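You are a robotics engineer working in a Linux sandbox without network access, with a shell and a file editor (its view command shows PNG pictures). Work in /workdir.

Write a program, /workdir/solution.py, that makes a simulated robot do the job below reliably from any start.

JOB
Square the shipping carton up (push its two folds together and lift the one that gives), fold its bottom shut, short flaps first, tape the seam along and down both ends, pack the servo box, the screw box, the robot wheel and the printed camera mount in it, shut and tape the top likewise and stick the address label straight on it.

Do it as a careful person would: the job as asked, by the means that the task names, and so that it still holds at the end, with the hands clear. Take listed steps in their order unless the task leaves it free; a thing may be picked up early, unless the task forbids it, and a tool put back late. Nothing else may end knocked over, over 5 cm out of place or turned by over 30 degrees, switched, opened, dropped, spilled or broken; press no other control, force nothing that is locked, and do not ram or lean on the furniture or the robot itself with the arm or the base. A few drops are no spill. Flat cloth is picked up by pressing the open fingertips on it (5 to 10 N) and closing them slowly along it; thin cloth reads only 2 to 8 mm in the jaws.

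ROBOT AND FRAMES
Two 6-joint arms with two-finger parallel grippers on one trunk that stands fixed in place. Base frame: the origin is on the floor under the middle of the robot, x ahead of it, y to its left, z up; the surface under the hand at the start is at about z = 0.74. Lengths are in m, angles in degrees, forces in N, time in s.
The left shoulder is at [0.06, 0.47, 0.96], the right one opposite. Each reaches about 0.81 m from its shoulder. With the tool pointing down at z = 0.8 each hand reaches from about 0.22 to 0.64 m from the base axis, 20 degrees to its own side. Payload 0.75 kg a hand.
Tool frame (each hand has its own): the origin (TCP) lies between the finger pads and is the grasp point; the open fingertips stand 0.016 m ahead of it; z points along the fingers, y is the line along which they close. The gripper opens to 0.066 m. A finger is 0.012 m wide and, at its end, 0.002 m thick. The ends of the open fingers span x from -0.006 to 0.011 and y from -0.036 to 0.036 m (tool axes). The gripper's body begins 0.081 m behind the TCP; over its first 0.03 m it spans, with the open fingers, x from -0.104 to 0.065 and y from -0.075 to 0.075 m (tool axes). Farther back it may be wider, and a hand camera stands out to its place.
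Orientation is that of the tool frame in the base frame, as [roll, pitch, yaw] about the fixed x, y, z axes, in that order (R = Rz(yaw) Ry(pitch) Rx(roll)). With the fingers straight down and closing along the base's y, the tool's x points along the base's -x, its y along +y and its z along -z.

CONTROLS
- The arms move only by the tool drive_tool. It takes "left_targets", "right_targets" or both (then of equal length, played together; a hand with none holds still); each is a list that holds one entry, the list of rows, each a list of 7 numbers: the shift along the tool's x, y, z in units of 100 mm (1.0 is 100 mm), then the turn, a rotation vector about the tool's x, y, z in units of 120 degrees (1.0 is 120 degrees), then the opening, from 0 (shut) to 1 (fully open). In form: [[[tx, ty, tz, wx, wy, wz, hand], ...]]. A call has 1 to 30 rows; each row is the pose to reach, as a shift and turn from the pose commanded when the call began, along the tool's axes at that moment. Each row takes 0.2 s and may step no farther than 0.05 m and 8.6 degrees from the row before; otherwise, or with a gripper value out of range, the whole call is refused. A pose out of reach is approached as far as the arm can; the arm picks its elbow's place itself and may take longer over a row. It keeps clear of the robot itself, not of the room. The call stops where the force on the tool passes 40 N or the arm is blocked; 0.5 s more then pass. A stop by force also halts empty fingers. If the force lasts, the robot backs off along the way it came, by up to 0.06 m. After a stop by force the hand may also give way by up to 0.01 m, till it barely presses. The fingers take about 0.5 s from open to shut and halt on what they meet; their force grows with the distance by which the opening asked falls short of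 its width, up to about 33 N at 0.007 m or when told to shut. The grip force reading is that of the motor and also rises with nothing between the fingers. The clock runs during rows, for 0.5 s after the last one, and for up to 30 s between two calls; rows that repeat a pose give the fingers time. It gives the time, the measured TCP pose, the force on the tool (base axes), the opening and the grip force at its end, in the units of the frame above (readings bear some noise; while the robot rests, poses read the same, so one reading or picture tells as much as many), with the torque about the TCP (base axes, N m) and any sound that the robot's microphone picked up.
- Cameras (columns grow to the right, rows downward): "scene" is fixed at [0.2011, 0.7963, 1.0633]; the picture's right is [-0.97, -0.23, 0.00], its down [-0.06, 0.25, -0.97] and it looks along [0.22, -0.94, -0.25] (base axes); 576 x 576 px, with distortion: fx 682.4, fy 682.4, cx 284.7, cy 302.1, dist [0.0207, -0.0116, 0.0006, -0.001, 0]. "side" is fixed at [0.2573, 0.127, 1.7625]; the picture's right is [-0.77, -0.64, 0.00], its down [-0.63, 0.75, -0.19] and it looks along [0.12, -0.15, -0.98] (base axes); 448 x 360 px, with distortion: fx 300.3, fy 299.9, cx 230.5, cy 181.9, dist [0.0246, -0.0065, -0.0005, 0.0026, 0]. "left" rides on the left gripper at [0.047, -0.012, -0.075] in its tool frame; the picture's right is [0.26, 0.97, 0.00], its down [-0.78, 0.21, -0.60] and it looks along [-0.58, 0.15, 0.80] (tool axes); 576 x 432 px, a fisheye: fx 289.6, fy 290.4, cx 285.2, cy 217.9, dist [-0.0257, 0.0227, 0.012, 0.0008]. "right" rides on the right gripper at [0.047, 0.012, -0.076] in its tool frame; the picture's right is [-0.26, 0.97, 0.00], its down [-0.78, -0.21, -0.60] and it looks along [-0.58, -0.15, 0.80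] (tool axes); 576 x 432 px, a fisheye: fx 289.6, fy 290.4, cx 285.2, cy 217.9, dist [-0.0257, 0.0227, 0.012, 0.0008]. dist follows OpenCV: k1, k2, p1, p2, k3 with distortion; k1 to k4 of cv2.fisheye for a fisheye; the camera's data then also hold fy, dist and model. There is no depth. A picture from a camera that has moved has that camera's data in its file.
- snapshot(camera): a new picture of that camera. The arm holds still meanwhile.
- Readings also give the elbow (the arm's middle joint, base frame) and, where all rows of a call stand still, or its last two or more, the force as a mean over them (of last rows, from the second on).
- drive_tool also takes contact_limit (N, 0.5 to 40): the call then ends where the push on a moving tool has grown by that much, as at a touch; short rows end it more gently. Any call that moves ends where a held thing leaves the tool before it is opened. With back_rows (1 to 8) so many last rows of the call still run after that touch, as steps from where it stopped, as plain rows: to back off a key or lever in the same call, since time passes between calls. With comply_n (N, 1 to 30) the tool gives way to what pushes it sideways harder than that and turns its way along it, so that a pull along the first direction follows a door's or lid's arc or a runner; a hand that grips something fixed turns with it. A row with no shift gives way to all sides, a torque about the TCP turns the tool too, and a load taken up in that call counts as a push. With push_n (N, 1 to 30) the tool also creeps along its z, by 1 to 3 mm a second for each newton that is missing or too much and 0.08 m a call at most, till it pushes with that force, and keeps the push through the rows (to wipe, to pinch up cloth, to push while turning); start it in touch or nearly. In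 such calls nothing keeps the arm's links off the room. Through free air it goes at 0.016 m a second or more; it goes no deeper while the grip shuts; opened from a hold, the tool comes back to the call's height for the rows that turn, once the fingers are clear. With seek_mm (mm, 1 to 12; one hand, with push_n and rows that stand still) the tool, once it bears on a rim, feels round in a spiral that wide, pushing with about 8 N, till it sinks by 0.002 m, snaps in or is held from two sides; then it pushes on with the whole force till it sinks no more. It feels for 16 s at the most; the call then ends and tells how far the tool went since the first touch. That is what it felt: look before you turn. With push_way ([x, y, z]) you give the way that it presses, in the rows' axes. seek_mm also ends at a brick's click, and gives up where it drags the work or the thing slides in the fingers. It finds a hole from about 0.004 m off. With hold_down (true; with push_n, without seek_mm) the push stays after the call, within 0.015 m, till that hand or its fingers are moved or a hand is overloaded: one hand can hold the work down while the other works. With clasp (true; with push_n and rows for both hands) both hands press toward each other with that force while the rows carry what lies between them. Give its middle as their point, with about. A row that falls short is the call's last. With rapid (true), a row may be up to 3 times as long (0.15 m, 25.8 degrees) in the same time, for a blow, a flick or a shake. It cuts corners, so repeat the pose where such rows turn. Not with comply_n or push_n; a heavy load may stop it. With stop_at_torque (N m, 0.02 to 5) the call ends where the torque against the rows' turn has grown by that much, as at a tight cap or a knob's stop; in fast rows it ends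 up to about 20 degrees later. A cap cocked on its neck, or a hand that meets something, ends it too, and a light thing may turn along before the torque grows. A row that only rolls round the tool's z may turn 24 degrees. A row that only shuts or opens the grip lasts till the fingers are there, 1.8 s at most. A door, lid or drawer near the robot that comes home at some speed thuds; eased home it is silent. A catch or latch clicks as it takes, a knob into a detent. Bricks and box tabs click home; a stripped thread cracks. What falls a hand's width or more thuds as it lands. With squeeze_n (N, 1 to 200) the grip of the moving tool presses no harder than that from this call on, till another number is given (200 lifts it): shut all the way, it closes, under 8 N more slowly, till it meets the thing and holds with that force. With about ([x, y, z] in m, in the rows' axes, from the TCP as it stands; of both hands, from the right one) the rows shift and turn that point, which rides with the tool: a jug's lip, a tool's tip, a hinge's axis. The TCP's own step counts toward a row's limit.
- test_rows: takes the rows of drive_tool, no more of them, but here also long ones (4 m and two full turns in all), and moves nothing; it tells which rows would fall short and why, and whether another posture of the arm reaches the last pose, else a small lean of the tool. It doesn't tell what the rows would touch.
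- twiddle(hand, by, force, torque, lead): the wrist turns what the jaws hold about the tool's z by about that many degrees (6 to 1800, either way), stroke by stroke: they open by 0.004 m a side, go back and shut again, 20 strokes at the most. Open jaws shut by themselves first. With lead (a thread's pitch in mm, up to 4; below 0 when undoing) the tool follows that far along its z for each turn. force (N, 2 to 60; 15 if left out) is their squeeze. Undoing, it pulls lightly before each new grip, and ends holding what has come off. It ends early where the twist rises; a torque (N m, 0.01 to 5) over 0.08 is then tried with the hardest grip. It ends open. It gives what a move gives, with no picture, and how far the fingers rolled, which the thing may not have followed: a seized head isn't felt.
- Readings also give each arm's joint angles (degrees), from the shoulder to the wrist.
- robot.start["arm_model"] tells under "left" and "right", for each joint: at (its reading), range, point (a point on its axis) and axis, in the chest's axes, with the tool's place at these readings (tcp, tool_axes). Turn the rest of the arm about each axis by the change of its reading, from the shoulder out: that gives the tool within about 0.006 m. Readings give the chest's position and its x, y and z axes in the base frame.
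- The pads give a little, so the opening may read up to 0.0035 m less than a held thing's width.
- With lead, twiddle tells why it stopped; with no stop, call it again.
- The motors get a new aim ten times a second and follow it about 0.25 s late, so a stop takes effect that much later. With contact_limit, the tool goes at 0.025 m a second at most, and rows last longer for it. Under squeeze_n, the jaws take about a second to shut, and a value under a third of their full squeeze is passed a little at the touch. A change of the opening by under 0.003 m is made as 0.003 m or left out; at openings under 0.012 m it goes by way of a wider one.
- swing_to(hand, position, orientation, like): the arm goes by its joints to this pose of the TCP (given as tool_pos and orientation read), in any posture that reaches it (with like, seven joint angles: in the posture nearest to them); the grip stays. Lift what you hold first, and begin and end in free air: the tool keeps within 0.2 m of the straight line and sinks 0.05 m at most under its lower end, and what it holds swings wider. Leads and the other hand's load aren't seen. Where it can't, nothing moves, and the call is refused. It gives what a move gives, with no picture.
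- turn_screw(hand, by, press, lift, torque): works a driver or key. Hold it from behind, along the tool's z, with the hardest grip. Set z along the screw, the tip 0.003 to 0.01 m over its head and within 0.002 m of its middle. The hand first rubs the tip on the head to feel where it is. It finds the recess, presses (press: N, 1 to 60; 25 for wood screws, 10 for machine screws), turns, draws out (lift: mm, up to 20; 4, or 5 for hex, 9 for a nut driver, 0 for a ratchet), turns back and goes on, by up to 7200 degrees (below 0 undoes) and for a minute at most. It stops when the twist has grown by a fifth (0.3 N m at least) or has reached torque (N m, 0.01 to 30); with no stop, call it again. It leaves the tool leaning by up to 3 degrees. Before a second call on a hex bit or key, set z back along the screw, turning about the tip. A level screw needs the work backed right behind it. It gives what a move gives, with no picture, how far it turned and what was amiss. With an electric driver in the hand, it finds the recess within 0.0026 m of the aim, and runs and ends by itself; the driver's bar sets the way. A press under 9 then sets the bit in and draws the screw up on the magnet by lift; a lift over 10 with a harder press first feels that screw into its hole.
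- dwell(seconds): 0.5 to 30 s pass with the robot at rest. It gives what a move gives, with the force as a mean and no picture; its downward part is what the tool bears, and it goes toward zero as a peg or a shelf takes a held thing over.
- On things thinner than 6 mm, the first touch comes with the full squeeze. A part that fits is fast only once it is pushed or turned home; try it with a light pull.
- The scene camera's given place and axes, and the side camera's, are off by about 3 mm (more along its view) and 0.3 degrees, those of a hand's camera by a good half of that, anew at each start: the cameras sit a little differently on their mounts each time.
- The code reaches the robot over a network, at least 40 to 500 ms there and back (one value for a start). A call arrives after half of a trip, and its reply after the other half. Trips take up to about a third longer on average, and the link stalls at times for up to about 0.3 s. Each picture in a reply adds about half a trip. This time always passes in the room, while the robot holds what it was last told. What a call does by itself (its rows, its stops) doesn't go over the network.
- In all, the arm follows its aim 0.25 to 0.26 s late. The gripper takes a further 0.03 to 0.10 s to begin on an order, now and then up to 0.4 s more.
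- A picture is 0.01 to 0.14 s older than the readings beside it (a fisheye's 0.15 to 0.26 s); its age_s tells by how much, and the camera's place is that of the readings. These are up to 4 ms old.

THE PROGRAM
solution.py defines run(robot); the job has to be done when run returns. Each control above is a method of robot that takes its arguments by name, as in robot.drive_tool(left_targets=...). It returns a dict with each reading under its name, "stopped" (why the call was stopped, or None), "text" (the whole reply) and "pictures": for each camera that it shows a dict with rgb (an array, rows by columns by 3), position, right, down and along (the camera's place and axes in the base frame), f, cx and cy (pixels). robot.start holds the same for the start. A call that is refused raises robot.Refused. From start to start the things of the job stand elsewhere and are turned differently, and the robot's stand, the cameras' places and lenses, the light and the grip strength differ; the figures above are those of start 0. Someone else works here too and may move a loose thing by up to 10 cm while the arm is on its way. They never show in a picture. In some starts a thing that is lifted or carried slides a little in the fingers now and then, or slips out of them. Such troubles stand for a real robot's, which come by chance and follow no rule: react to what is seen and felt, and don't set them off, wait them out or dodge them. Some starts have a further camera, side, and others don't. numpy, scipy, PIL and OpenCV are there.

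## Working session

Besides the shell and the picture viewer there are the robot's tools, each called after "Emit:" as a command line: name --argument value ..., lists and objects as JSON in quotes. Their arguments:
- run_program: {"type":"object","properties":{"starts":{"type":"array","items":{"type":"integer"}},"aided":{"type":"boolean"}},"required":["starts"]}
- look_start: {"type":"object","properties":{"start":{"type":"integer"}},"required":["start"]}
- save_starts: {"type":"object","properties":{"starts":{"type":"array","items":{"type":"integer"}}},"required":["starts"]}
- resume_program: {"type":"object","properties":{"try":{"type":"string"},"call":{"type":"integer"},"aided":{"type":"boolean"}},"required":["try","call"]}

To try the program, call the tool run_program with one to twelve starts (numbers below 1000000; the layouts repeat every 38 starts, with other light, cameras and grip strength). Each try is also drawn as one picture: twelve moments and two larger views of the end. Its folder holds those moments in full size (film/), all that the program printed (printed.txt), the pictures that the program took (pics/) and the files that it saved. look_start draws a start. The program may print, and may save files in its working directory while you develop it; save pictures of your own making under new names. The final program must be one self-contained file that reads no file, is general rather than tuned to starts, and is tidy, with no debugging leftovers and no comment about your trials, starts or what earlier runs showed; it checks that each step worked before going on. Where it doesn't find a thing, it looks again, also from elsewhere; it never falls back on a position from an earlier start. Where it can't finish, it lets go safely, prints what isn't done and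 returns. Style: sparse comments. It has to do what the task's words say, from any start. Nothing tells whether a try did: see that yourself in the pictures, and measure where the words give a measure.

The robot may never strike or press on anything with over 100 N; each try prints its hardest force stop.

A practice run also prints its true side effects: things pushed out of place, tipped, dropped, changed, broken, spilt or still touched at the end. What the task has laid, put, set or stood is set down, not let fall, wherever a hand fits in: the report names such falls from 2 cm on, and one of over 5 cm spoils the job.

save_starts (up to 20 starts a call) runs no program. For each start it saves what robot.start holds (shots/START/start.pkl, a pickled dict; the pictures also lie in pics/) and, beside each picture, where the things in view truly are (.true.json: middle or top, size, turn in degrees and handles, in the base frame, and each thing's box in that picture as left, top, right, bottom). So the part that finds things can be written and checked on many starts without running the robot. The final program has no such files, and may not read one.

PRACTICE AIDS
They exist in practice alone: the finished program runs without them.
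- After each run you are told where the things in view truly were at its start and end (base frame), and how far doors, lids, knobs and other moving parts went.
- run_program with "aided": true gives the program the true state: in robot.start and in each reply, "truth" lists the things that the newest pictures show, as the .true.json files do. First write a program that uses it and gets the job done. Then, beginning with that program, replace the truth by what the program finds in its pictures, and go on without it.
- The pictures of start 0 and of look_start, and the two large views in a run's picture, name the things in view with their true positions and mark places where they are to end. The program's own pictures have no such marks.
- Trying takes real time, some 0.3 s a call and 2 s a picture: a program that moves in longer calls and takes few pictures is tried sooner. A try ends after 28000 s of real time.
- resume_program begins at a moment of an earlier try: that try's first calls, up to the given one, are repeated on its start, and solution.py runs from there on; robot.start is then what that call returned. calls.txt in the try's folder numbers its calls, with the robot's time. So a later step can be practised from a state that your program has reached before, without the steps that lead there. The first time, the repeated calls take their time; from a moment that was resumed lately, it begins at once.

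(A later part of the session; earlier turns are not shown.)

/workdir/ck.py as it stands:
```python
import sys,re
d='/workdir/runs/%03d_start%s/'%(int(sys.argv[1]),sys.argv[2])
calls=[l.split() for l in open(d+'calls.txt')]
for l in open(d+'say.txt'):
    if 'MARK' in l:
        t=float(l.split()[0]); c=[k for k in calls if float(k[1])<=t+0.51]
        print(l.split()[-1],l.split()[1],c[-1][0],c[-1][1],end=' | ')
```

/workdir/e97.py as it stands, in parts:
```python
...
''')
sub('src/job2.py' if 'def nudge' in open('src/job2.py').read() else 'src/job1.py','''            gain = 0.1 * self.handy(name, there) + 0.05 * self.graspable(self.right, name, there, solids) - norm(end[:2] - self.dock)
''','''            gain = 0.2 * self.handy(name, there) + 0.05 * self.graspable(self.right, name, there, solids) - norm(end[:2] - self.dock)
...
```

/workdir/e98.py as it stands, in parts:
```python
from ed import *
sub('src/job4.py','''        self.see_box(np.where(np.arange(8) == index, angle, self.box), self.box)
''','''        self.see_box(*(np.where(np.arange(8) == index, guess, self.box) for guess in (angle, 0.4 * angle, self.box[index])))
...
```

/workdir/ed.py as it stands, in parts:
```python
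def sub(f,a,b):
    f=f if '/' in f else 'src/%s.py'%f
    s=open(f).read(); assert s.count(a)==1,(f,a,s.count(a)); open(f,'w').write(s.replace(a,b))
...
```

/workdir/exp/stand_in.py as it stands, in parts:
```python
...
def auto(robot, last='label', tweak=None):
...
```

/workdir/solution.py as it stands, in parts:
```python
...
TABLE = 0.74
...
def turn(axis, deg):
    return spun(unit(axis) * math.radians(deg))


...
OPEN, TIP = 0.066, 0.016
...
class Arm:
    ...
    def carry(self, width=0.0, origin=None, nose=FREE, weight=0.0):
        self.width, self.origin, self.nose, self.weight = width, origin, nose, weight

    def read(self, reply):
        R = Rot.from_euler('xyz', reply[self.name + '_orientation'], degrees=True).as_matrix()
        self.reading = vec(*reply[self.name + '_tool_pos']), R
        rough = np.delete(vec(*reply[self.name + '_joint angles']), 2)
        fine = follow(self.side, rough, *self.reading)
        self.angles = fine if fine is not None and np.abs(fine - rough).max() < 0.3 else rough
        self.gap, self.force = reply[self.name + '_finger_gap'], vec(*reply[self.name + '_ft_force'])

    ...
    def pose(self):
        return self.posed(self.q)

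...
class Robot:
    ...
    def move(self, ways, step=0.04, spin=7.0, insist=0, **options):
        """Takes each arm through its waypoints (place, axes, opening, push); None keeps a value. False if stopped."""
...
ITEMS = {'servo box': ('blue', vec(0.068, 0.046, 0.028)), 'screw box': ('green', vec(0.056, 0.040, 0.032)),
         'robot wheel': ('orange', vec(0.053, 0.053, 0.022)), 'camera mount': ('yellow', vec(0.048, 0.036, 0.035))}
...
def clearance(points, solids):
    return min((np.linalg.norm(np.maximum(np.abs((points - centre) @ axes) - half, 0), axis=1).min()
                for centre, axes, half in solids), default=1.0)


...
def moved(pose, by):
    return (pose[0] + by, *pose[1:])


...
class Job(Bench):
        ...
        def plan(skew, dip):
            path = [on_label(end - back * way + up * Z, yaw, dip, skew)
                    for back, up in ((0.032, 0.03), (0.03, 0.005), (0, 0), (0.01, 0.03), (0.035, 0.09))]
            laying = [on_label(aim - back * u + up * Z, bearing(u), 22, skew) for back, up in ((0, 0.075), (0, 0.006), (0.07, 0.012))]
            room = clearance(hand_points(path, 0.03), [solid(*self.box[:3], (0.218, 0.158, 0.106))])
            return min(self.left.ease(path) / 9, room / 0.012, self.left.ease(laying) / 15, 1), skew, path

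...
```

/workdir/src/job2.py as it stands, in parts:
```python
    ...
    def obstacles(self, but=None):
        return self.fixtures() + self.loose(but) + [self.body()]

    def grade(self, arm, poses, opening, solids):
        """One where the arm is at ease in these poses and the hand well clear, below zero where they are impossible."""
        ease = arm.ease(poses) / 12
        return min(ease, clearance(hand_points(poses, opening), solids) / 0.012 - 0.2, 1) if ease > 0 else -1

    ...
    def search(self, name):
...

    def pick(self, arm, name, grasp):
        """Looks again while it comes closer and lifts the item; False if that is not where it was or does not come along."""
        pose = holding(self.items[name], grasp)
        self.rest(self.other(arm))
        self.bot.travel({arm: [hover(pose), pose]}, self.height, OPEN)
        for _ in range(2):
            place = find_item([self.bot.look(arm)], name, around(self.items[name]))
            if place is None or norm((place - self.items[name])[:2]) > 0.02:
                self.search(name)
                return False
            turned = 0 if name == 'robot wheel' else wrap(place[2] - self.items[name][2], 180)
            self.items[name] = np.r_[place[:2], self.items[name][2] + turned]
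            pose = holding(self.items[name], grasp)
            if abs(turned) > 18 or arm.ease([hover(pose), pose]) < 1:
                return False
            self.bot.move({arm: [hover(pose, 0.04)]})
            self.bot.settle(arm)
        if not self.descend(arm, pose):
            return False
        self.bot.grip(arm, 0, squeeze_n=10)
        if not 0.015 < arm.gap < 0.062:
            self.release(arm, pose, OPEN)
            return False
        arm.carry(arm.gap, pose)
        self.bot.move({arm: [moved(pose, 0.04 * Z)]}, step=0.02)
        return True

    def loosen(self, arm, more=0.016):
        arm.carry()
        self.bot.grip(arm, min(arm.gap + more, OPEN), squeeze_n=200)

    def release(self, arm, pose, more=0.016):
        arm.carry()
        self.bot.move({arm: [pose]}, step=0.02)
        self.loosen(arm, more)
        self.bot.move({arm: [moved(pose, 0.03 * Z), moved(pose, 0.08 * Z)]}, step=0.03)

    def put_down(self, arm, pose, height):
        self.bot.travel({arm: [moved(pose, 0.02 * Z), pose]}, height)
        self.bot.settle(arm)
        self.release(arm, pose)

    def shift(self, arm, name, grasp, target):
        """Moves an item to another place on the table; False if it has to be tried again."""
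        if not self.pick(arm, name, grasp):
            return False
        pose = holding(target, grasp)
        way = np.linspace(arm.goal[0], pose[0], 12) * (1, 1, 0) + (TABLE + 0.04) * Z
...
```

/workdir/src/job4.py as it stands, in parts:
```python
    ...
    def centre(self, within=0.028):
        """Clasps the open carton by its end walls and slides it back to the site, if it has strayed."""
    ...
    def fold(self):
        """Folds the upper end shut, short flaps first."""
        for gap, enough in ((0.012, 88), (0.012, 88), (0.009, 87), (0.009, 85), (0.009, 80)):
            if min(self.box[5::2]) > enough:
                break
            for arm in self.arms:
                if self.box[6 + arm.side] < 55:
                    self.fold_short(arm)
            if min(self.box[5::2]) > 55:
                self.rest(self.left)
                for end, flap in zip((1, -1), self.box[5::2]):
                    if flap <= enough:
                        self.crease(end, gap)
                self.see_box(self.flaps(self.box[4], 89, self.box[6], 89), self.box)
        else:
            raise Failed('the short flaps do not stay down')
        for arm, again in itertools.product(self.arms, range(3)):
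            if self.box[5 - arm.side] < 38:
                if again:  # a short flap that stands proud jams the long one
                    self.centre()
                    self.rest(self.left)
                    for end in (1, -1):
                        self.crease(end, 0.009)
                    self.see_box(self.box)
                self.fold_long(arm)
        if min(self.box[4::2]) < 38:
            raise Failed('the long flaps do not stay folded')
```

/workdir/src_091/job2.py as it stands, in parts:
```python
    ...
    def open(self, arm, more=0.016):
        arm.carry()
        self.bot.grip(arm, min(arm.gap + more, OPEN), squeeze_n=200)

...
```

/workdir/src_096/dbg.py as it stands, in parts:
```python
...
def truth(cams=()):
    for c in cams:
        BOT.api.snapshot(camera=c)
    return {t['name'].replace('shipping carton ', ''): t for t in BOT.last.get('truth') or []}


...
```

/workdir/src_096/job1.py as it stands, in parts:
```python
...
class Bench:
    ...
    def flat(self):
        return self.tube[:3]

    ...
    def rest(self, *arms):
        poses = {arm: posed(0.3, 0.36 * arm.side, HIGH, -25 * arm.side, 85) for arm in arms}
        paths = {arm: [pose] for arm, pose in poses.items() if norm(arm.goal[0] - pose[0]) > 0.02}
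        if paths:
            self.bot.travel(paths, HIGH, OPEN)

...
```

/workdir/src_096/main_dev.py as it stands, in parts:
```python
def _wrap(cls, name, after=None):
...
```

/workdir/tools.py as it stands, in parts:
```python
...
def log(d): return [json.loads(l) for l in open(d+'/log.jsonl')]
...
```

```bash
cd /workdir && cat > e99.py <<'EOF'
from ed import *
f='src/job2.py' if 'def pick' in open('src/job2.py').read() else 'src/job1.py'
sub(f,'''            self.release(arm, pose, OPEN)
            return False
        arm.carry(arm.gap, pose)
        self.bot.move({arm: [moved(pose, 0.04 * Z)]}, step=0.02)
        return True
''','''            self.release(arm, pose, OPEN)
            return False
        _, width, height = ITEMS[name][1]
        if arm.gap < min(height + 0.003, width - 0.007) and self.lay_flat(arm, name, pose):
            self.search(name)
            return False
        arm.carry(arm.gap, pose)
        self.bot.move({arm: [moved(pose, 0.04 * Z)]}, step=0.02)
        return True

    def lay_flat(self, arm, name, pose):
        """Rolls a gripped item off its narrow side, on which it would block the flaps; False if there is no room for that."""
        plans, solids = [(0, None)], self.obstacles(name)
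        for way in (pose[1][:, 1], -pose[1][:, 1]):
            edge, landing = (flat(pose[0]) + TABLE * Z + k * way for k in (arm.gap / 2, 0.045))
            path = [(edge + R @ (pose[0] - edge) + 0.004 * Z, R @ pose[1]) for k in (12, 24, 36, 48) for R in [turn(np.cross(Z, way), k)]]
            path.append(moved(path[-1], -0.05 * path[-1][1][:, 2]))
            if landing[0] > self.front + 0.04 and landing[1] < self.end - 0.04 and clearance(landing[None], solids) > 0.03:
                plans.append((self.grade(arm, [pose] + path, arm.gap + 0.01, solids), path))
        path = max(plans, key=lambda plan: plan[0])[1]
        if path:
            self.bot.move({arm: path[:-1]}, step=0.01, insist=2)
            self.loosen(arm, 0.01)
            self.bot.move({arm: [path[-1], moved(path[-1], 0.06 * Z)]}, step=0.015, insist=1)
        return bool(path)
''')
sub('src/job4.py','''            if min(self.box[5::2]) > 55:
                self.rest(self.left)
''','''            if min(self.box[5::2]) > 55:
                self.centre()
                self.rest(self.left)
''')
EOF
python3 e99.py; python3 - <<'EOF'
from tools import *
import collections
G=collections.defaultdict(list)
for d in glob.glob('runs/08[478]_*')+glob.glob('runs/09[078]_*'):
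    J={j['n']:j for j in log(d)}
    for l in open(d+'/say.txt'):
        w=l.split()
        if len(w)>5 and w[2]=='pick' and w[5]=='True': G[w[4]].append(round(J[int(w[1][1:])]['left' if w[3]=='l' else 'right']['gap']*1000))
for k,v in G.items(): print(k,sorted(collections.Counter(v).items()))
EOF
cat > exp/r2.py <<'EOF'


_wrap(Job, 'lay_flat', lambda s, r, arm, name, pose: (r, arm.name, truth(['scene']).get(name.replace('camera', 'printed camera'), {}).get('centre')))


def run(robot):
    auto(robot, 'servo')
EOF
./b.sh exp/stand_in.py exp/r2.py && python3 -c "import ast;ast.parse(open('solution.py').read())"; python3 ck.py 98 192 | tr '|' '\n' | grep failed_servo
```

```text
screw [(39, 45), (40, 64), (55, 3)]
robot [(50, 1), (52, 123), (53, 3)]
servo [(27, 2), (42, 1), (45, 137), (46, 2)]
camer [(48, 145), (49, 1), (50, 3), (51, 1), (52, 1)]
failed_servo #629 629 986.4 
```

```bash
cd /workdir; ls; cat b.sh mk.sh; cat exp/r2.py; wc -l src/*.py
```

```text
__pycache__
armfit.py
b.sh
boxes.pkl
calib.py
calib2.py
calib3.py
calib4.py
chk.py
ck.py
col.py
dims.py
dry.py
dry2.py
e88.py
e90.py
e95.py
e97.py
e98.py
e99.py
ed.py
exp
faults.pkl
g1.py
g2.py
lay.py
lay2.py
layouts.pkl
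mk.sh
old
pics
runs
s.sh
sag.py
sag2.py
shots
sm.py
sol_092.py
sol_096.py
solution.py
src
src_071
src_082
src_087
src_089
src_090
src_091
src_092
src_096
start0
stiff.py
t1.py
t10.py
t11.py
t12.py
t13.py
t14.py
t15.py
t16.py
t17.py
t18.py
t19.py
t2.py
t20.py
t21.py
t22.py
t23.py
t24.py
t25.py
t26.py
t27.py
t28.py
t29.py
t3.py
t30.py
t31.py
t32.py
t33.py
t34.py
t35.py
t36.py
t37.py
t38.py
t39.py
t4.py
t40.py
t41.py
t42.py
t43.py
t44.py
t45.py
t46.py
t47.py
t48.py
t49.py
t5.py
t50.py
t51.py
t6.py
t7.py
t8.py
t9.py
tab.py
tools.py
uplay.py
v
ver.py
ver2.py
wrap.py
#!/bin/bash
# b.sh exp/x.py : dev build
cd /workdir; ./mk.sh kin cam bot see shapes scene room plan $(ls src/job*.py) dbg main_dev "$@"
#!/bin/bash
# mk.sh file... : builds solution.py from parts (bare names are src/NAME.py)
cd /workdir; : > solution.py
for f in "$@"; do if [ -f "$f" ]; then cat "$f"; else cat src/$f.py; fi >> solution.py; done
python3 -m py_compile solution.py


_wrap(Job, 'lay_flat', lambda s, r, arm, name, pose: (r, arm.name, truth(['scene']).get(name.replace('camera', 'printed camera'), {}).get('centre')))


def run(robot):
    auto(robot, 'servo')
   252 src/bot.py
   106 src/cam.py
   100 src/dbg.py
   165 src/job1.py
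   302 src/job2.py
   105 src/job3.py
   161 src/job4.py
   198 src/job5.py
   170 src/job6.py
   132 src/job7.py
   168 src/kin.py
    26 src/main.py
   120 src/main_dev.py
    79 src/plan.py
    36 src/room.py
   133 src/scene.py
   194 src/see.py
    85 src/shapes.py
  2532 total
```

```bash
cd /workdir; diff -r src_096 src; cat src/job2.py
```

```text
diff -r src_096/job2.py src/job2.py
73a74,77
>         _, width, height = ITEMS[name][1]
>         if arm.gap < min(height + 0.003, width - 0.007) and self.lay_flat(arm, name, pose):
>             self.search(name)
>             return False
77a82,97
>     def lay_flat(self, arm, name, pose):
>         """Rolls a gripped item off its narrow side, on which it would block the flaps; False if there is no room for that."""
>         plans, solids = [(0, None)], self.obstacles(name)
>         for way in (pose[1][:, 1], -pose[1][:, 1]):
>             edge, landing = (flat(pose[0]) + TABLE * Z + k * way for k in (arm.gap / 2, 0.045))
>             path = [(edge + R @ (pose[0] - edge) + 0.004 * Z, R @ pose[1]) for k in (12, 24, 36, 48) for R in [turn(np.cross(Z, way), k)]]
>             path.append(moved(path[-1], -0.05 * path[-1][1][:, 2]))
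>             if landing[0] > self.front + 0.04 and landing[1] < self.end - 0.04 and clearance(landing[None], solids) > 0.03:
>                 plans.append((self.grade(arm, [pose] + path, arm.gap + 0.01, solids), path))
>         path = max(plans, key=lambda plan: plan[0])[1]
>         if path:
>             self.bot.move({arm: path[:-1]}, step=0.01, insist=2)
>             self.loosen(arm, 0.01)
>             self.bot.move({arm: [path[-1], moved(path[-1], 0.06 * Z)]}, step=0.015, insist=1)
>         return bool(path)
> 
113c133,134
<             gain = 0.1 * self.handy(name, there) + 0.05 * self.graspable(self.right, name, there, solids) - norm(end[:2] - self.dock)
---
>             gain = 0.2 * self.handy(name, there) + 0.05 * self.graspable(self.right, name, there, solids) - norm(end[:2] - self.dock)
>             gain += 2 * min(clearance(end[None], self.fixtures()), 0.08)
diff -r src_096/job4.py src/job4.py
132c132
<         self.see_box(np.where(np.arange(8) == index, angle, self.box), self.box)
---
>         self.see_box(*(np.where(np.arange(8) == index, guess, self.box) for guess in (angle, 0.4 * angle, self.box[index])))
142a143
>                 self.centre()
150c151
<         for arm in [self.left] * 3 + [self.right] * 3:
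---
>         for arm, again in itertools.product(self.arms, range(3)):
151a153,158
>                 if again:  # a short flap that stands proud jams the long one
>                     self.centre()
>                     self.rest(self.left)
>                     for end in (1, -1):
>                         self.crease(end, 0.009)
>                     self.see_box(self.box)
diff -r src_096/job6.py src/job6.py
121c121
<             return self.nudge(name)
---
>             return self.unblock(name)
122a123,136
> 
>     def unblock(self, name):
>         """Makes way for an item that no hand can take: moves the carton or a neighbour aside, or else pushes the item itself."""
>         place, aside = self.items[name], max(-0.2, self.gun[1] + 0.2)
>         if place[1] < self.box[1] + 0.22 and self.site[1] > aside:
>             self.site[1] = aside
>             return self.centre(0)
>         spare = np.r_[footprint(*place, 0.18, 0.18), footprint(*self.dock, 0, 0.1, 0.1)]
>         for other, there in self.items.items():
>             if other != name and norm((there - place)[:2]) < 0.11:
>                 grade, grasp, target = self.plan_shift(self.left, other, self.parking(self.left, other, spare))
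>                 if grade > 0:
>                     return self.shift(self.left, other, grasp, target)
>         self.nudge(name)

    def body(self):
        if self.box is None:
            return solid(*self.flat, (0.366, 0.252, 0.01), WIDE / 2)
        near, far = 0.082 - FLAP * np.sin(np.radians(np.minimum(self.box[4::2], 0)))
        return solid(*self.box[:3], (0.222, near + far, 0.18), 0, (far - near) / 2)

    def obstacles(self, but=None):
        return self.fixtures() + self.loose(but) + [self.body()]

    def grade(self, arm, poses, opening, solids):
        """One where the arm is at ease in these poses and the hand well clear, below zero where they are impossible."""
        ease = arm.ease(poses) / 12
        return min(ease, clearance(hand_points(poses, opening), solids) / 0.012 - 0.2, 1) if ease > 0 else -1

    def plan_shift(self, arm, name, targets):
        """The grade, grip and target with which an item is moved best."""
        best, around_it = (-1, None, None), self.obstacles(name)
        for grasp in grasps(name):
            pose, lean = holding(self.items[name], grasp), abs(grasp[1] - 90) / 200 + 0.3 * (grasp[2] > 0.055)
            first = self.grade(arm, [hover(pose), pose], OPEN, around_it)
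            for k, target in enumerate(targets):
                if first - lean - k / 500 <= max(best[0], 0):
                    break
                pose = holding(target, grasp)
                second = self.grade(arm, [hover(pose), pose], grasp[2] + 0.012, around_it)
                best = max(best, (min(first, second) - lean - k / 500, grasp, target), key=lambda plan: plan[0])
        return best

    def search(self, name):
        for wide in (1.0, 1.3):
            place = find_item(self.watch(vec(*self.items[name][:2], TABLE), wide=wide), name, around(self.items[name], 0.2 * wide))
            if place is not None:
                break
        else:
            place = find_item(self.views(SURVEY + FARTHER), name, WHOLE_TOP)
        if place is None:
            raise Failed('the %s is not to be found' % name)
        self.items[name] = place
        self.rest(*self.arms)

    def descend(self, arm, pose):
        """Lowers the open hand over a thing; False, with the hand raised again, if a finger lands on it."""
        for by in (0.014, 0.006, 0):
            if not self.bot.move({arm: [hover(pose, by)]}, step=0.02) or arm.pose[0][2] > hover(pose, by)[0][2] + 0.009:
                self.bot.move({arm: [hover(pose, 0.06)]}, insist=1)
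                return False
        self.bot.settle(arm, within=0.003, tries=1)
        return True

    def pick(self, arm, name, grasp):
        """Looks again while it comes closer and lifts the item; False if that is not where it was or does not come along."""
        pose = holding(self.items[name], grasp)
        self.rest(self.other(arm))
        self.bot.travel({arm: [hover(pose), pose]}, self.height, OPEN)
        for _ in range(2):
            place = find_item([self.bot.look(arm)], name, around(self.items[name]))
            if place is None or norm((place - self.items[name])[:2]) > 0.02:
                self.search(name)
                return False
            turned = 0 if name == 'robot wheel' else wrap(place[2] - self.items[name][2], 180)
            self.items[name] = np.r_[place[:2], self.items[name][2] + turned]
            pose = holding(self.items[name], grasp)
            if abs(turned) > 18 or arm.ease([hover(pose), pose]) < 1:
                return False
            self.bot.move({arm: [hover(pose, 0.04)]})
            self.bot.settle(arm)
        if not self.descend(arm, pose):
            return False
        self.bot.grip(arm, 0, squeeze_n=10)
        if not 0.015 < arm.gap < 0.062:
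            self.release(arm, pose, OPEN)
            return False
        _, width, height = ITEMS[name][1]
        if arm.gap < min(height + 0.003, width - 0.007) and self.lay_flat(arm, name, pose):
            self.search(name)
            return False
        arm.carry(arm.gap, pose)
        self.bot.move({arm: [moved(pose, 0.04 * Z)]}, step=0.02)
        return True

    def lay_flat(self, arm, name, pose):
        """Rolls a gripped item off its narrow side, on which it would block the flaps; False if there is no room for that."""
        plans, solids = [(0, None)], self.obstacles(name)
        for way in (pose[1][:, 1], -pose[1][:, 1]):
            edge, landing = (flat(pose[0]) + TABLE * Z + k * way for k in (arm.gap / 2, 0.045))
            path = [(edge + R @ (pose[0] - edge) + 0.004 * Z, R @ pose[1]) for k in (12, 24, 36, 48) for R in [turn(np.cross(Z, way), k)]]
            path.append(moved(path[-1], -0.05 * path[-1][1][:, 2]))
            if landing[0] > self.front + 0.04 and landing[1] < self.end - 0.04 and clearance(landing[None], solids) > 0.03:
                plans.append((self.grade(arm, [pose] + path, arm.gap + 0.01, solids), path))
        path = max(plans, key=lambda plan: plan[0])[1]
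        if path:
            self.bot.move({arm: path[:-1]}, step=0.01, insist=2)
            self.loosen(arm, 0.01)
            self.bot.move({arm: [path[-1], moved(path[-1], 0.06 * Z)]}, step=0.015, insist=1)
        return bool(path)

    def loosen(self, arm, more=0.016):
        arm.carry()
        self.bot.grip(arm, min(arm.gap + more, OPEN), squeeze_n=200)

    def release(self, arm, pose, more=0.016):
        arm.carry()
        self.bot.move({arm: [pose]}, step=0.02)
        self.loosen(arm, more)
        self.bot.move({arm: [moved(pose, 0.03 * Z), moved(pose, 0.08 * Z)]}, step=0.03)

    def put_down(self, arm, pose, height):
        self.bot.travel({arm: [moved(pose, 0.02 * Z), pose]}, height)
        self.bot.settle(arm)
        self.release(arm, pose)

    def shift(self, arm, name, grasp, target):
        """Moves an item to another place on the table; False if it has to be tried again."""
        if not self.pick(arm, name, grasp):
            return False
        pose = holding(target, grasp)
        way = np.linspace(arm.goal[0], pose[0], 12) * (1, 1, 0) + (TABLE + 0.04) * Z
        clear = clearance(way, self.fixtures()[1:] + [self.body()] * (self.box is not None)) > 0.1
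        self.put_down(arm, pose, 0.82 if clear else self.height)
        self.items[name] = target
        return True

    def nudge(self, name):
        """Pushes an item that no hand can take to where one can."""
        place, solids, plans = self.items[name], self.obstacles(name), []
        spot = vec(*place[:2], TABLE + 0.009)
        for way in map(heading, range(0, 360, 20)):
            end = spot + 0.06 * way
            there = np.r_[end[:2], place[2]]
            if clearance(np.array([(spot + end) / 2, end]), solids) < 0.03 or end[0] < self.front + 0.04 or end[1] > self.end - 0.04:
                continue
            gain = 0.2 * self.handy(name, there) + 0.05 * self.graspable(self.right, name, there, solids) - norm(end[:2] - self.dock)
            gain += 2 * min(clearance(end[None], self.fixtures()), 0.08)
            for arm, dip in itertools.product(self.arms, (75, 60, 48, 38)):
                azimuth = bearing(spot - shoulder(arm.side))
                back = 0.05 + max(0, -way @ heading(azimuth)) * 0.035 * cos(dip) / sin(dip)
                path = [edge_on(tip, azimuth, dip, azimuth - 90 * arm.side) for tip in (spot - back * way, spot, end - 0.03 * way)]
                grade = self.grade(arm, [moved(path[0], k * Z) for k in (0.06, 0.03)] + path, 0, solids)
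                plans += [(min(grade, 0.7) / 4 + gain, arm, path)] * int(grade > 0.2)
        if not plans:
            raise Failed('the %s is out of reach' % name)
        _, arm, path = max(plans, key=lambda plan: plan[0])
        self.rest(self.other(arm))
        self.bot.travel({arm: [moved(path[0], 0.04 * Z)] + path}, self.height, 0)
        self.bot.settle(arm)
        self.bot.move({arm: [moved(path[0], 0.015 * Z)]}, step=0.012)
        if arm.short[2] > -0.009:
            self.bot.move({arm: path + [moved(path[-1], 0.06 * Z)]}, step=0.012)
        self.search(name)

    def standing_room(self):
        return solid(*self.site, (0.25, 0.22, 0.18))

    def graspable(self, arm, name, place, solids):
        return any(self.grade(arm, [hover(pose), pose], OPEN, solids) > 0.4
                   for grasp in grasps(name) for pose in [holding(place, grasp)])

    def handy(self, name, place):
        """Whether the left hand can still fetch an item from a place when the carton stands."""
        return self.graspable(self.left, name, place, self.fixtures() + [self.standing_room()])

    def see_label(self):
        for wide in (1.0, 1.3, 1.0, 1.15):
            before, found = self.label, find_label(self.watch(vec(*self.label[:2], LABEL_Z), [self.left], wide), around(self.label, 0.16))
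            if found is not None:
                self.label = found
                if norm((found - before) * (1, 1, 0.002)) < 0.012:
                    return
        raise Failed('the label is not on its feeder')

    def slide_feeder(self, by):
        """Pushes the label feeder to its left, or back, with an open hand."""
        arm, way = self.right if by > 0 else self.left, heading(self.label[2] + 90) * np.sign(by)
        wall = vec(*self.label[:2], TABLE + 0.03) + 0.026 * heading(self.label[2]) - 0.064 * way
        steps = ((-0.018, 0.08, 0), (-0.018, 0, 0), (0, 0, 6), (abs(by) / 2, 0, 19), (abs(by), 0, 19),
                 (abs(by) - 0.015, 0, 0), (abs(by) - 0.015, 0.08, 0))
        leans = (frame(slant(heading(bearing(way) + skew), dip), y=np.cross(Z, way)) for dip in (60, 70, 50) for skew in (0, 25, -25))
        path = max(([(*by_tip(wall + k * way + up * Z, R), OPEN, force * way) for k, up, force in steps] for R in leans),
                   key=lambda path: min(arm.ease(path), 14))
        self.rest(self.other(arm))
        self.bot.travel({arm: path}, self.height, OPEN)
        self.bot.settle(arm)
        self.follow({arm: path[1:-2]}, 0.012, 0.3)
        self.withdraw({arm: path[-2:]})
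        self.rest(arm)

    def clear_site(self):
        """Where the label feeder leaves the carton no room, it is slid aside for the time being."""
        for _ in range(4):
            if self.site[1] > -0.175 + 0.015 * bool(self.slid):
                return
            by, before = -0.145 - self.site[1], self.label
            self.clear(footprint(*before[:2], before[2] + 90, 0.15 + by, 0.18, by / 2), footprint(self.dock[0], -0.03, 0, 0.2, 0.2))
            self.slide_feeder(by)
            self.see_label()
            self.slid += (self.label - before)[:2] @ heading(before[2] + 90)[:2]
            self.choose_site()

    def make_room(self, goal, way):
        """Clears the places where the carton or the hands have to go."""
        lean = self.opening(goal, 0.6)
        low = near_fold(goal, *lean)
        ring = [self.site[:2] + r * heading(k)[:2] for r in (0.08, 0.15) for k in range(0, 360, 12)]
        busy = np.concatenate(
            [flat_print(place) for place in way[1:] + [goal] * (len(way) > 1)]
            + [footprint(*(goal + (self.site - goal) * t), 0.24, 0.26) for t in (0.3, 0.6)]
            + [hand_points([low, moved(low, -0.03 * heading(goal[2]))], 0) - 0.015 * Z, np.c_[ring, np.full(len(ring), TABLE)]])
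        self.clear(busy, footprint(*self.dock, 0, 0.1, 0.1))

    def clear(self, busy, spare):
        """Moves the items that touch the busy points, or would be hard to fetch later, if possible not onto the spare ones."""
        taken = np.r_[busy, flat_print(self.flat)]
        for _ in range(14):
            names = [name for name, place in self.items.items() if clearance(busy, [solid(*place, ITEMS[name][1])]) < 0.015
                     or clearance(vec(*place[:2], TABLE)[None], [self.body()]) < 0.01 or not self.handy(name, place)]
            if not names:
                return
            for arms, avoid in ((self.arms, np.r_[taken, spare]), (self.arms, taken), ([self.right], flat_print(self.flat))):
                plans = [(*self.plan_shift(arm, name, self.parking(arm, name, avoid)), arm, name) for arm in arms for name in names]
                grade, grasp, target, arm, name = max(
                    plans, key=lambda plan: min(plan[0], 0.3) + plan[0] / 100 + plan[3].side / 20 * (plan[0] > 0))
                if grade > 0:
                    self.shift(arm, name, grasp, target)
                    break
            else:
                self.nudge(names[0])
        raise Failed('the items could not be moved out of the way')

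    def parking(self, arm, name, spare):
        """Free places for an item, the roomiest and nearest first, each with several turns."""
        others, spots = self.fixtures() + self.loose(name) + [self.standing_room()], []
        for p in grid((self.front + 0.05, 0.6), (-0.1, self.end - 0.045), 0.02).reshape(-1, 3):
            rooms = clearance(p[None], others) - 0.035, np.linalg.norm(spare - p, axis=1).min() - 0.04
            far, left = (norm((p - shoulder(side))[:2]) for side in (arm.side, LEFT))
            if rooms[0] > 0.012 and rooms[1] > -0.02 and 0.22 < min(far, left) and max(far - 0.04, left) < 0.6:
                spots.append((0.2 * norm(p[:2] - self.items[name][:2]) + max(0, far - 0.52, left - 0.52) - min(*rooms, 0.04), *p[:2]))
        places = (vec(x, y, yaw) for _, x, y in sorted(spots)[:30] for yaw in range(0, 360, 30))
        free = (place for place in places if clearance(spare, [solid(*place, ITEMS[name][1])]) > 0.016 and self.handy(name, place))
        return list(itertools.islice(free, 48))

    def see_flat(self, guess):
        centre = vec(guess[0], guess[1], TABLE) + WIDE / 2 * heading(guess[2])
        for wide in (1.1, 1.3):
            shots = self.watch(centre, wide=wide)
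            fit = best_fit(shots, lying, (guess, spot_flat(shots)), PLACE)
            if fit.share > 0.6:
                self.tube = np.r_[fit.x, 0]
                return
        raise Failed('the flat carton is not to be seen')

    def plan_drag(self, goal):
        """The flat carton's way and the hands' paths. One hand alone either slides it by its middle or turns it by its end."""
        def room(place):
            return min(clearance(flat_print(place), self.fixtures()), 0.02)

        def press(arm, way, spots):
            paths = (pressing(arm.side, way, spot, dip) for dip in (88, 78, 70, 62) for spot in spots)
            return next((path for path in paths if self.grade(arm, [moved(path[0], 0.06 * Z)] + path[::3], OPEN, self.fixtures()) > 0.7), None)

        shares, change = np.linspace(0, 1, 7), goal - self.flat
        way = max(([self.flat + change * (t, t, t ** lead) for t in shares] for lead in (1, 2, 0.5)), key=lambda way: min(map(room, way[2:])))
        paths = {self.left: press(self.left, way, ((-0.06, 0), (-0.06, -0.05), (-0.07, -0.08))),
                 self.right: press(self.right, way, ((0.21, 0), (0.19, -0.04), (0.19, 0.04)))}
        if None not in paths.values():
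            return way, paths
        plans, middle, end = [], ((0.075, 0), (0.1, 0), (0.13, 0)), ((0.24, 0), (0.22, 0))
        for part, spots in ((change * (1, 1, 0), middle), (change * (1, 0, 0), middle), (change * (0, 0, 1), end)):
            places = (self.flat + part * t for t in shares)
            way = list(itertools.takewhile(lambda place: room(place) > min(0.008, room(self.flat) - 0.002), places))
            path = len(way) > 1 and press(self.right, way, spots)
            plans += [(way, {self.right: path})] * bool(path)
        if not plans:
            raise Failed('the flat carton is out of reach')
        return min(plans, key=lambda plan: norm((plan[0][-1] - goal) * (1, 1, 0.003)))

    def drag(self, paths):
        """Presses on the flat carton and slides it."""
        if self.left not in paths:
            self.rest(self.left)
        self.bot.travel({arm: [moved(path[0], 0.02 * Z)] + path for arm, path in paths.items()}, self.height, OPEN)
        self.bot.move({arm: [path[0], (None, None, None, -9 * Z)] + [(*pose, None, 4.5 * unit(pose[0] - before[0]) - 9 * Z)
                                                                for before, pose in zip(path, path[1:])]
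                       for arm, path in paths.items()}, step=0.012, spin=4, insist=2)
        self.bot.settle(*paths, within=0.005, tries=1)
        self.bot.move({arm: [(*arm.pose, None, FREE), moved(arm.pose, 0.05 * Z)] for arm in paths}, step=0.025, insist=1)

    def lay_out(self):
        """Makes room and brings the flat carton to where both hands can open it."""
        self.clear_site()
        for _ in range(8):
            before, goal = self.flat, self.choose_flat()
            way, paths = ([goal], None) if (goal == before).all() else self.plan_drag(goal)
            self.make_room(goal, way)
            self.see_flat(before)
            if norm((self.flat - before) * (1, 1, 0.003)) < 0.02:
                if paths:
                    self.drag(paths)
                    self.see_flat(way[-1])
                if norm((self.flat - goal) * (1, 1, 0.003)) < 0.02 and self.opening(self.flat, 0.6):
                    return
        raise Failed('the flat carton could not be brought within reach')
```

Emit:
resume_program --try "098_start192" --call 629 --aided true

```text
start 192: the program ran to its end; ended at 1194 s after 116 calls; force stops 0; side effects: none; picture: runs/099_start192/film.png
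truly, at the start (base frame, m): shipping carton middle [0.465, -0.222, 0.742], turned -112.0 degrees; servo box middle [0.324, 0.038, 0.754], turned -155.0 degrees; shipping carton inside top [0.424, -0.205, 0.818], turned -112.0 degrees; screw box middle [0.334, 0.222, 0.756], turned 131.0 degrees; robot wheel middle [0.425, 0.042, 0.751], turned 156.0 degrees; printed camera mount middle [0.423, 0.128, 0.757], turned 142.0 degrees; address label middle [0.527, 0.044, 0.815], turned -96.0 degrees; shipping carton back wall middle [0.409, -0.361, 0.751], turned to 178.0 degrees (shut 90.0, open 0.0); shipping carton back top flap middle [0.491, -0.394, 0.751], turned to 0.0 degrees (shut 90.0, open 0.0); shipping carton back bottom flap middle [0.327, -0.327, 0.751], turned to 0.0 degrees (shut 90.0, open 0.0); shipping carton front top flap middle [0.548, -0.255, 0.742], turned to 0.0 degrees (shut 90.0, open 0.0); shipping carton right bottom flap middle [0.319, -0.357, 0.744], turned to -0.0 degrees (shut 90.0, open 0.0); shipping carton left wall middle [0.476, -0.194, 0.748], turned to 2.0 degrees (shut 90.0, open 0.0); shipping carton left top flap middle [0.555, -0.225, 0.748], turned to 0.0 degrees (shut 90.0, open 0.0); shipping carton front bottom flap middle [0.383, -0.188, 0.742], turned to 0.0 degrees (shut 90.0, open 0.0); red tape gun middle [0.507, -0.539, 0.769], turned 19.0 degrees
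truly, at the end (base frame, m): shipping carton middle [0.289, -0.202, 0.792], turned 88.0 degrees; servo box middle [0.401, -0.175, 0.77], turned 88.0 degrees; shipping carton inside top [0.366, -0.204, 0.748], turned 88.0 degrees; screw box middle [0.334, 0.222, 0.756], turned 131.0 degrees; robot wheel middle [0.327, 0.14, 0.751], turned 151.0 degrees; printed camera mount middle [0.423, 0.128, 0.757], turned 142.0 degrees; address label middle [0.527, 0.044, 0.815], turned -96.0 degrees; shipping carton left top flap middle [0.363, -0.308, 0.877], turned to -0.0 degrees (shut 90.0, open 0.0); shipping carton front top flap middle [0.27, -0.201, 0.876], turned to -29.4 degrees (shut 90.0, open 0.0); shipping carton left wall middle [0.363, -0.308, 0.792], turned to 87.6 degrees (shut 90.0, open 0.0); shipping carton back top flap middle [0.466, -0.201, 0.874], turned to -36.7 degrees (shut 90.0, open 0.0); shipping carton left bottom flap middle [0.362, -0.27, 0.748], turned to 94.2 degrees (shut 90.0, open 0.0); shipping carton right top flap middle [0.369, -0.094, 0.877], turned to 0.0 degrees (shut 90.0, open 0.0); shipping carton back wall middle [0.443, -0.2, 0.792], turned to 92.4 degrees (shut 90.0, open 0.0); shipping carton front bottom flap middle [0.327, -0.203, 0.742], turned to 90.3 degrees (shut 90.0, open 0.0); shipping carton back bottom flap middle [0.405, -0.199, 0.742], turned to 90.2 degrees (shut 90.0, open 0.0)
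truly, parts that move: shipping carton back wall turns from 90 (shut) to 0 (open) degrees: 178 at the start, 45 to 178 on the way, 92.4 at the end; shipping carton back top flap turns from 90 (shut) to 0 (open) degrees: 0 at the start, -65.3 to 8.7 on the way, -36.7 at the end; shipping carton back bottom flap turns from 90 (shut) to 0 (open) degrees: 0 at the start, -9.9 to 90.4 on the way, 90.2 at the end; shipping carton front top flap turns from 90 (shut) to 0 (open) degrees: 0 at the start, -56.2 to 10 on the way, -29.4 at the end; shipping carton right bottom flap turns from 90 (shut) to 0 (open) degrees: -0 at the start, -0.2 to 160.5 on the way, 90 at the end; shipping carton left wall turns from 90 (shut) to 0 (open) degrees: 2 at the start, 2 to 135 on the way, 87.6 at the end; shipping carton left top flap turns from 90 (shut) to 0 (open) degrees: 0 at the start, 0 to 0 on the way, -0 at the end; shipping carton front bottom flap turns from 90 (shut) to 0 (open) degrees: 0 at the start, 0 to 90.5 on the way, 90.3 at the end
```

```bash
cd /workdir; ls runs/099_start192; tail -40 runs/099_start192/say.txt; cat runs/099_start192/printed.txt; python3 ck.py 098 192 | tail -30
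```

```text
calls.txt
ck_servo.pkl
film
film.png
log.jsonl
pics
printed.txt
say.txt
solution.py
986 #0 RESUME 098_start192 failed_servo 0.0029
1033 #660 fit 374,-200,-90,92,-29,-2,-21,2 share 0.79 (300,-202,792 90) btf=-27 fbf=90 ftf=-28 lw=88 rbf=90
1057 #673 bend_long (289,-202,792 88) bbf=90 btf=-37 fbf=90 ftf=-29 lw=88
1061 #676 fit 363,-201,-92,92,-31,-1,-32,3 share 0.80 (289,-202,792 88) btf=-37 ftf=-29 lbf=94 lw=88 rbf=90
1061 #676 spread (289,-202,792 88) btf=-37 ftf=-29 lbf=94 lw=88 rbf=90
1084 #685 search
1084 #685 pick r servo False (0, 90) 328,79,130 325,74,763
1084 #685 spread (289,-202,792 88) bbf=90 btf=-37 fbf=90 ftf=-29 lbf=94 lw=88
1108 #699 lay_flat False left [0.33, 0.078, 0.763]
1110 #700 pick l servo True (180, 90) 328,76,131 329,79,802
1123 #706 shift l servo True (180, 90) 325,-6,270 329,-11,763
1129 #709 fit 362,-201,-92,93,-28,0,-33,3 share 0.76 (289,-202,792 88) btf=-37 ftf=-29 lbf=94 lw=88 rbf=90
1146 #720 lay_flat False right [0.339, -0.011, 0.763]
1148 #721 pick r servo True (180, 90) 337,-11,272 340,-9,807
1162 #729 lower servo box True 0,0,1 362,-201,-92,93,-28,0,-33,3 (289,-202,792 88) bbf=90 btf=-37 fbf=90 lbf=94 lw=88 rbf=90
1170 #734 fit 362,-201,-92,92,-30,0,-32,3 share 0.72 (289,-202,792 88) btf=-37 ftf=-29 lbf=94 lw=88 rbf=90
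1170 #734 spread (289,-202,792 88) btf=-37 ftf=-29 lbf=94 lw=88 rbf=90
1180 #737 MARK servo
failed_servo #629 629 986.4 | servo #741 740 1183.1 | screw #794 792 1276.5 | wheel #845 843 1365.4 | packed #899 898 1448.5 | failed_folded2 #1015 1014 1662.4 | 
```

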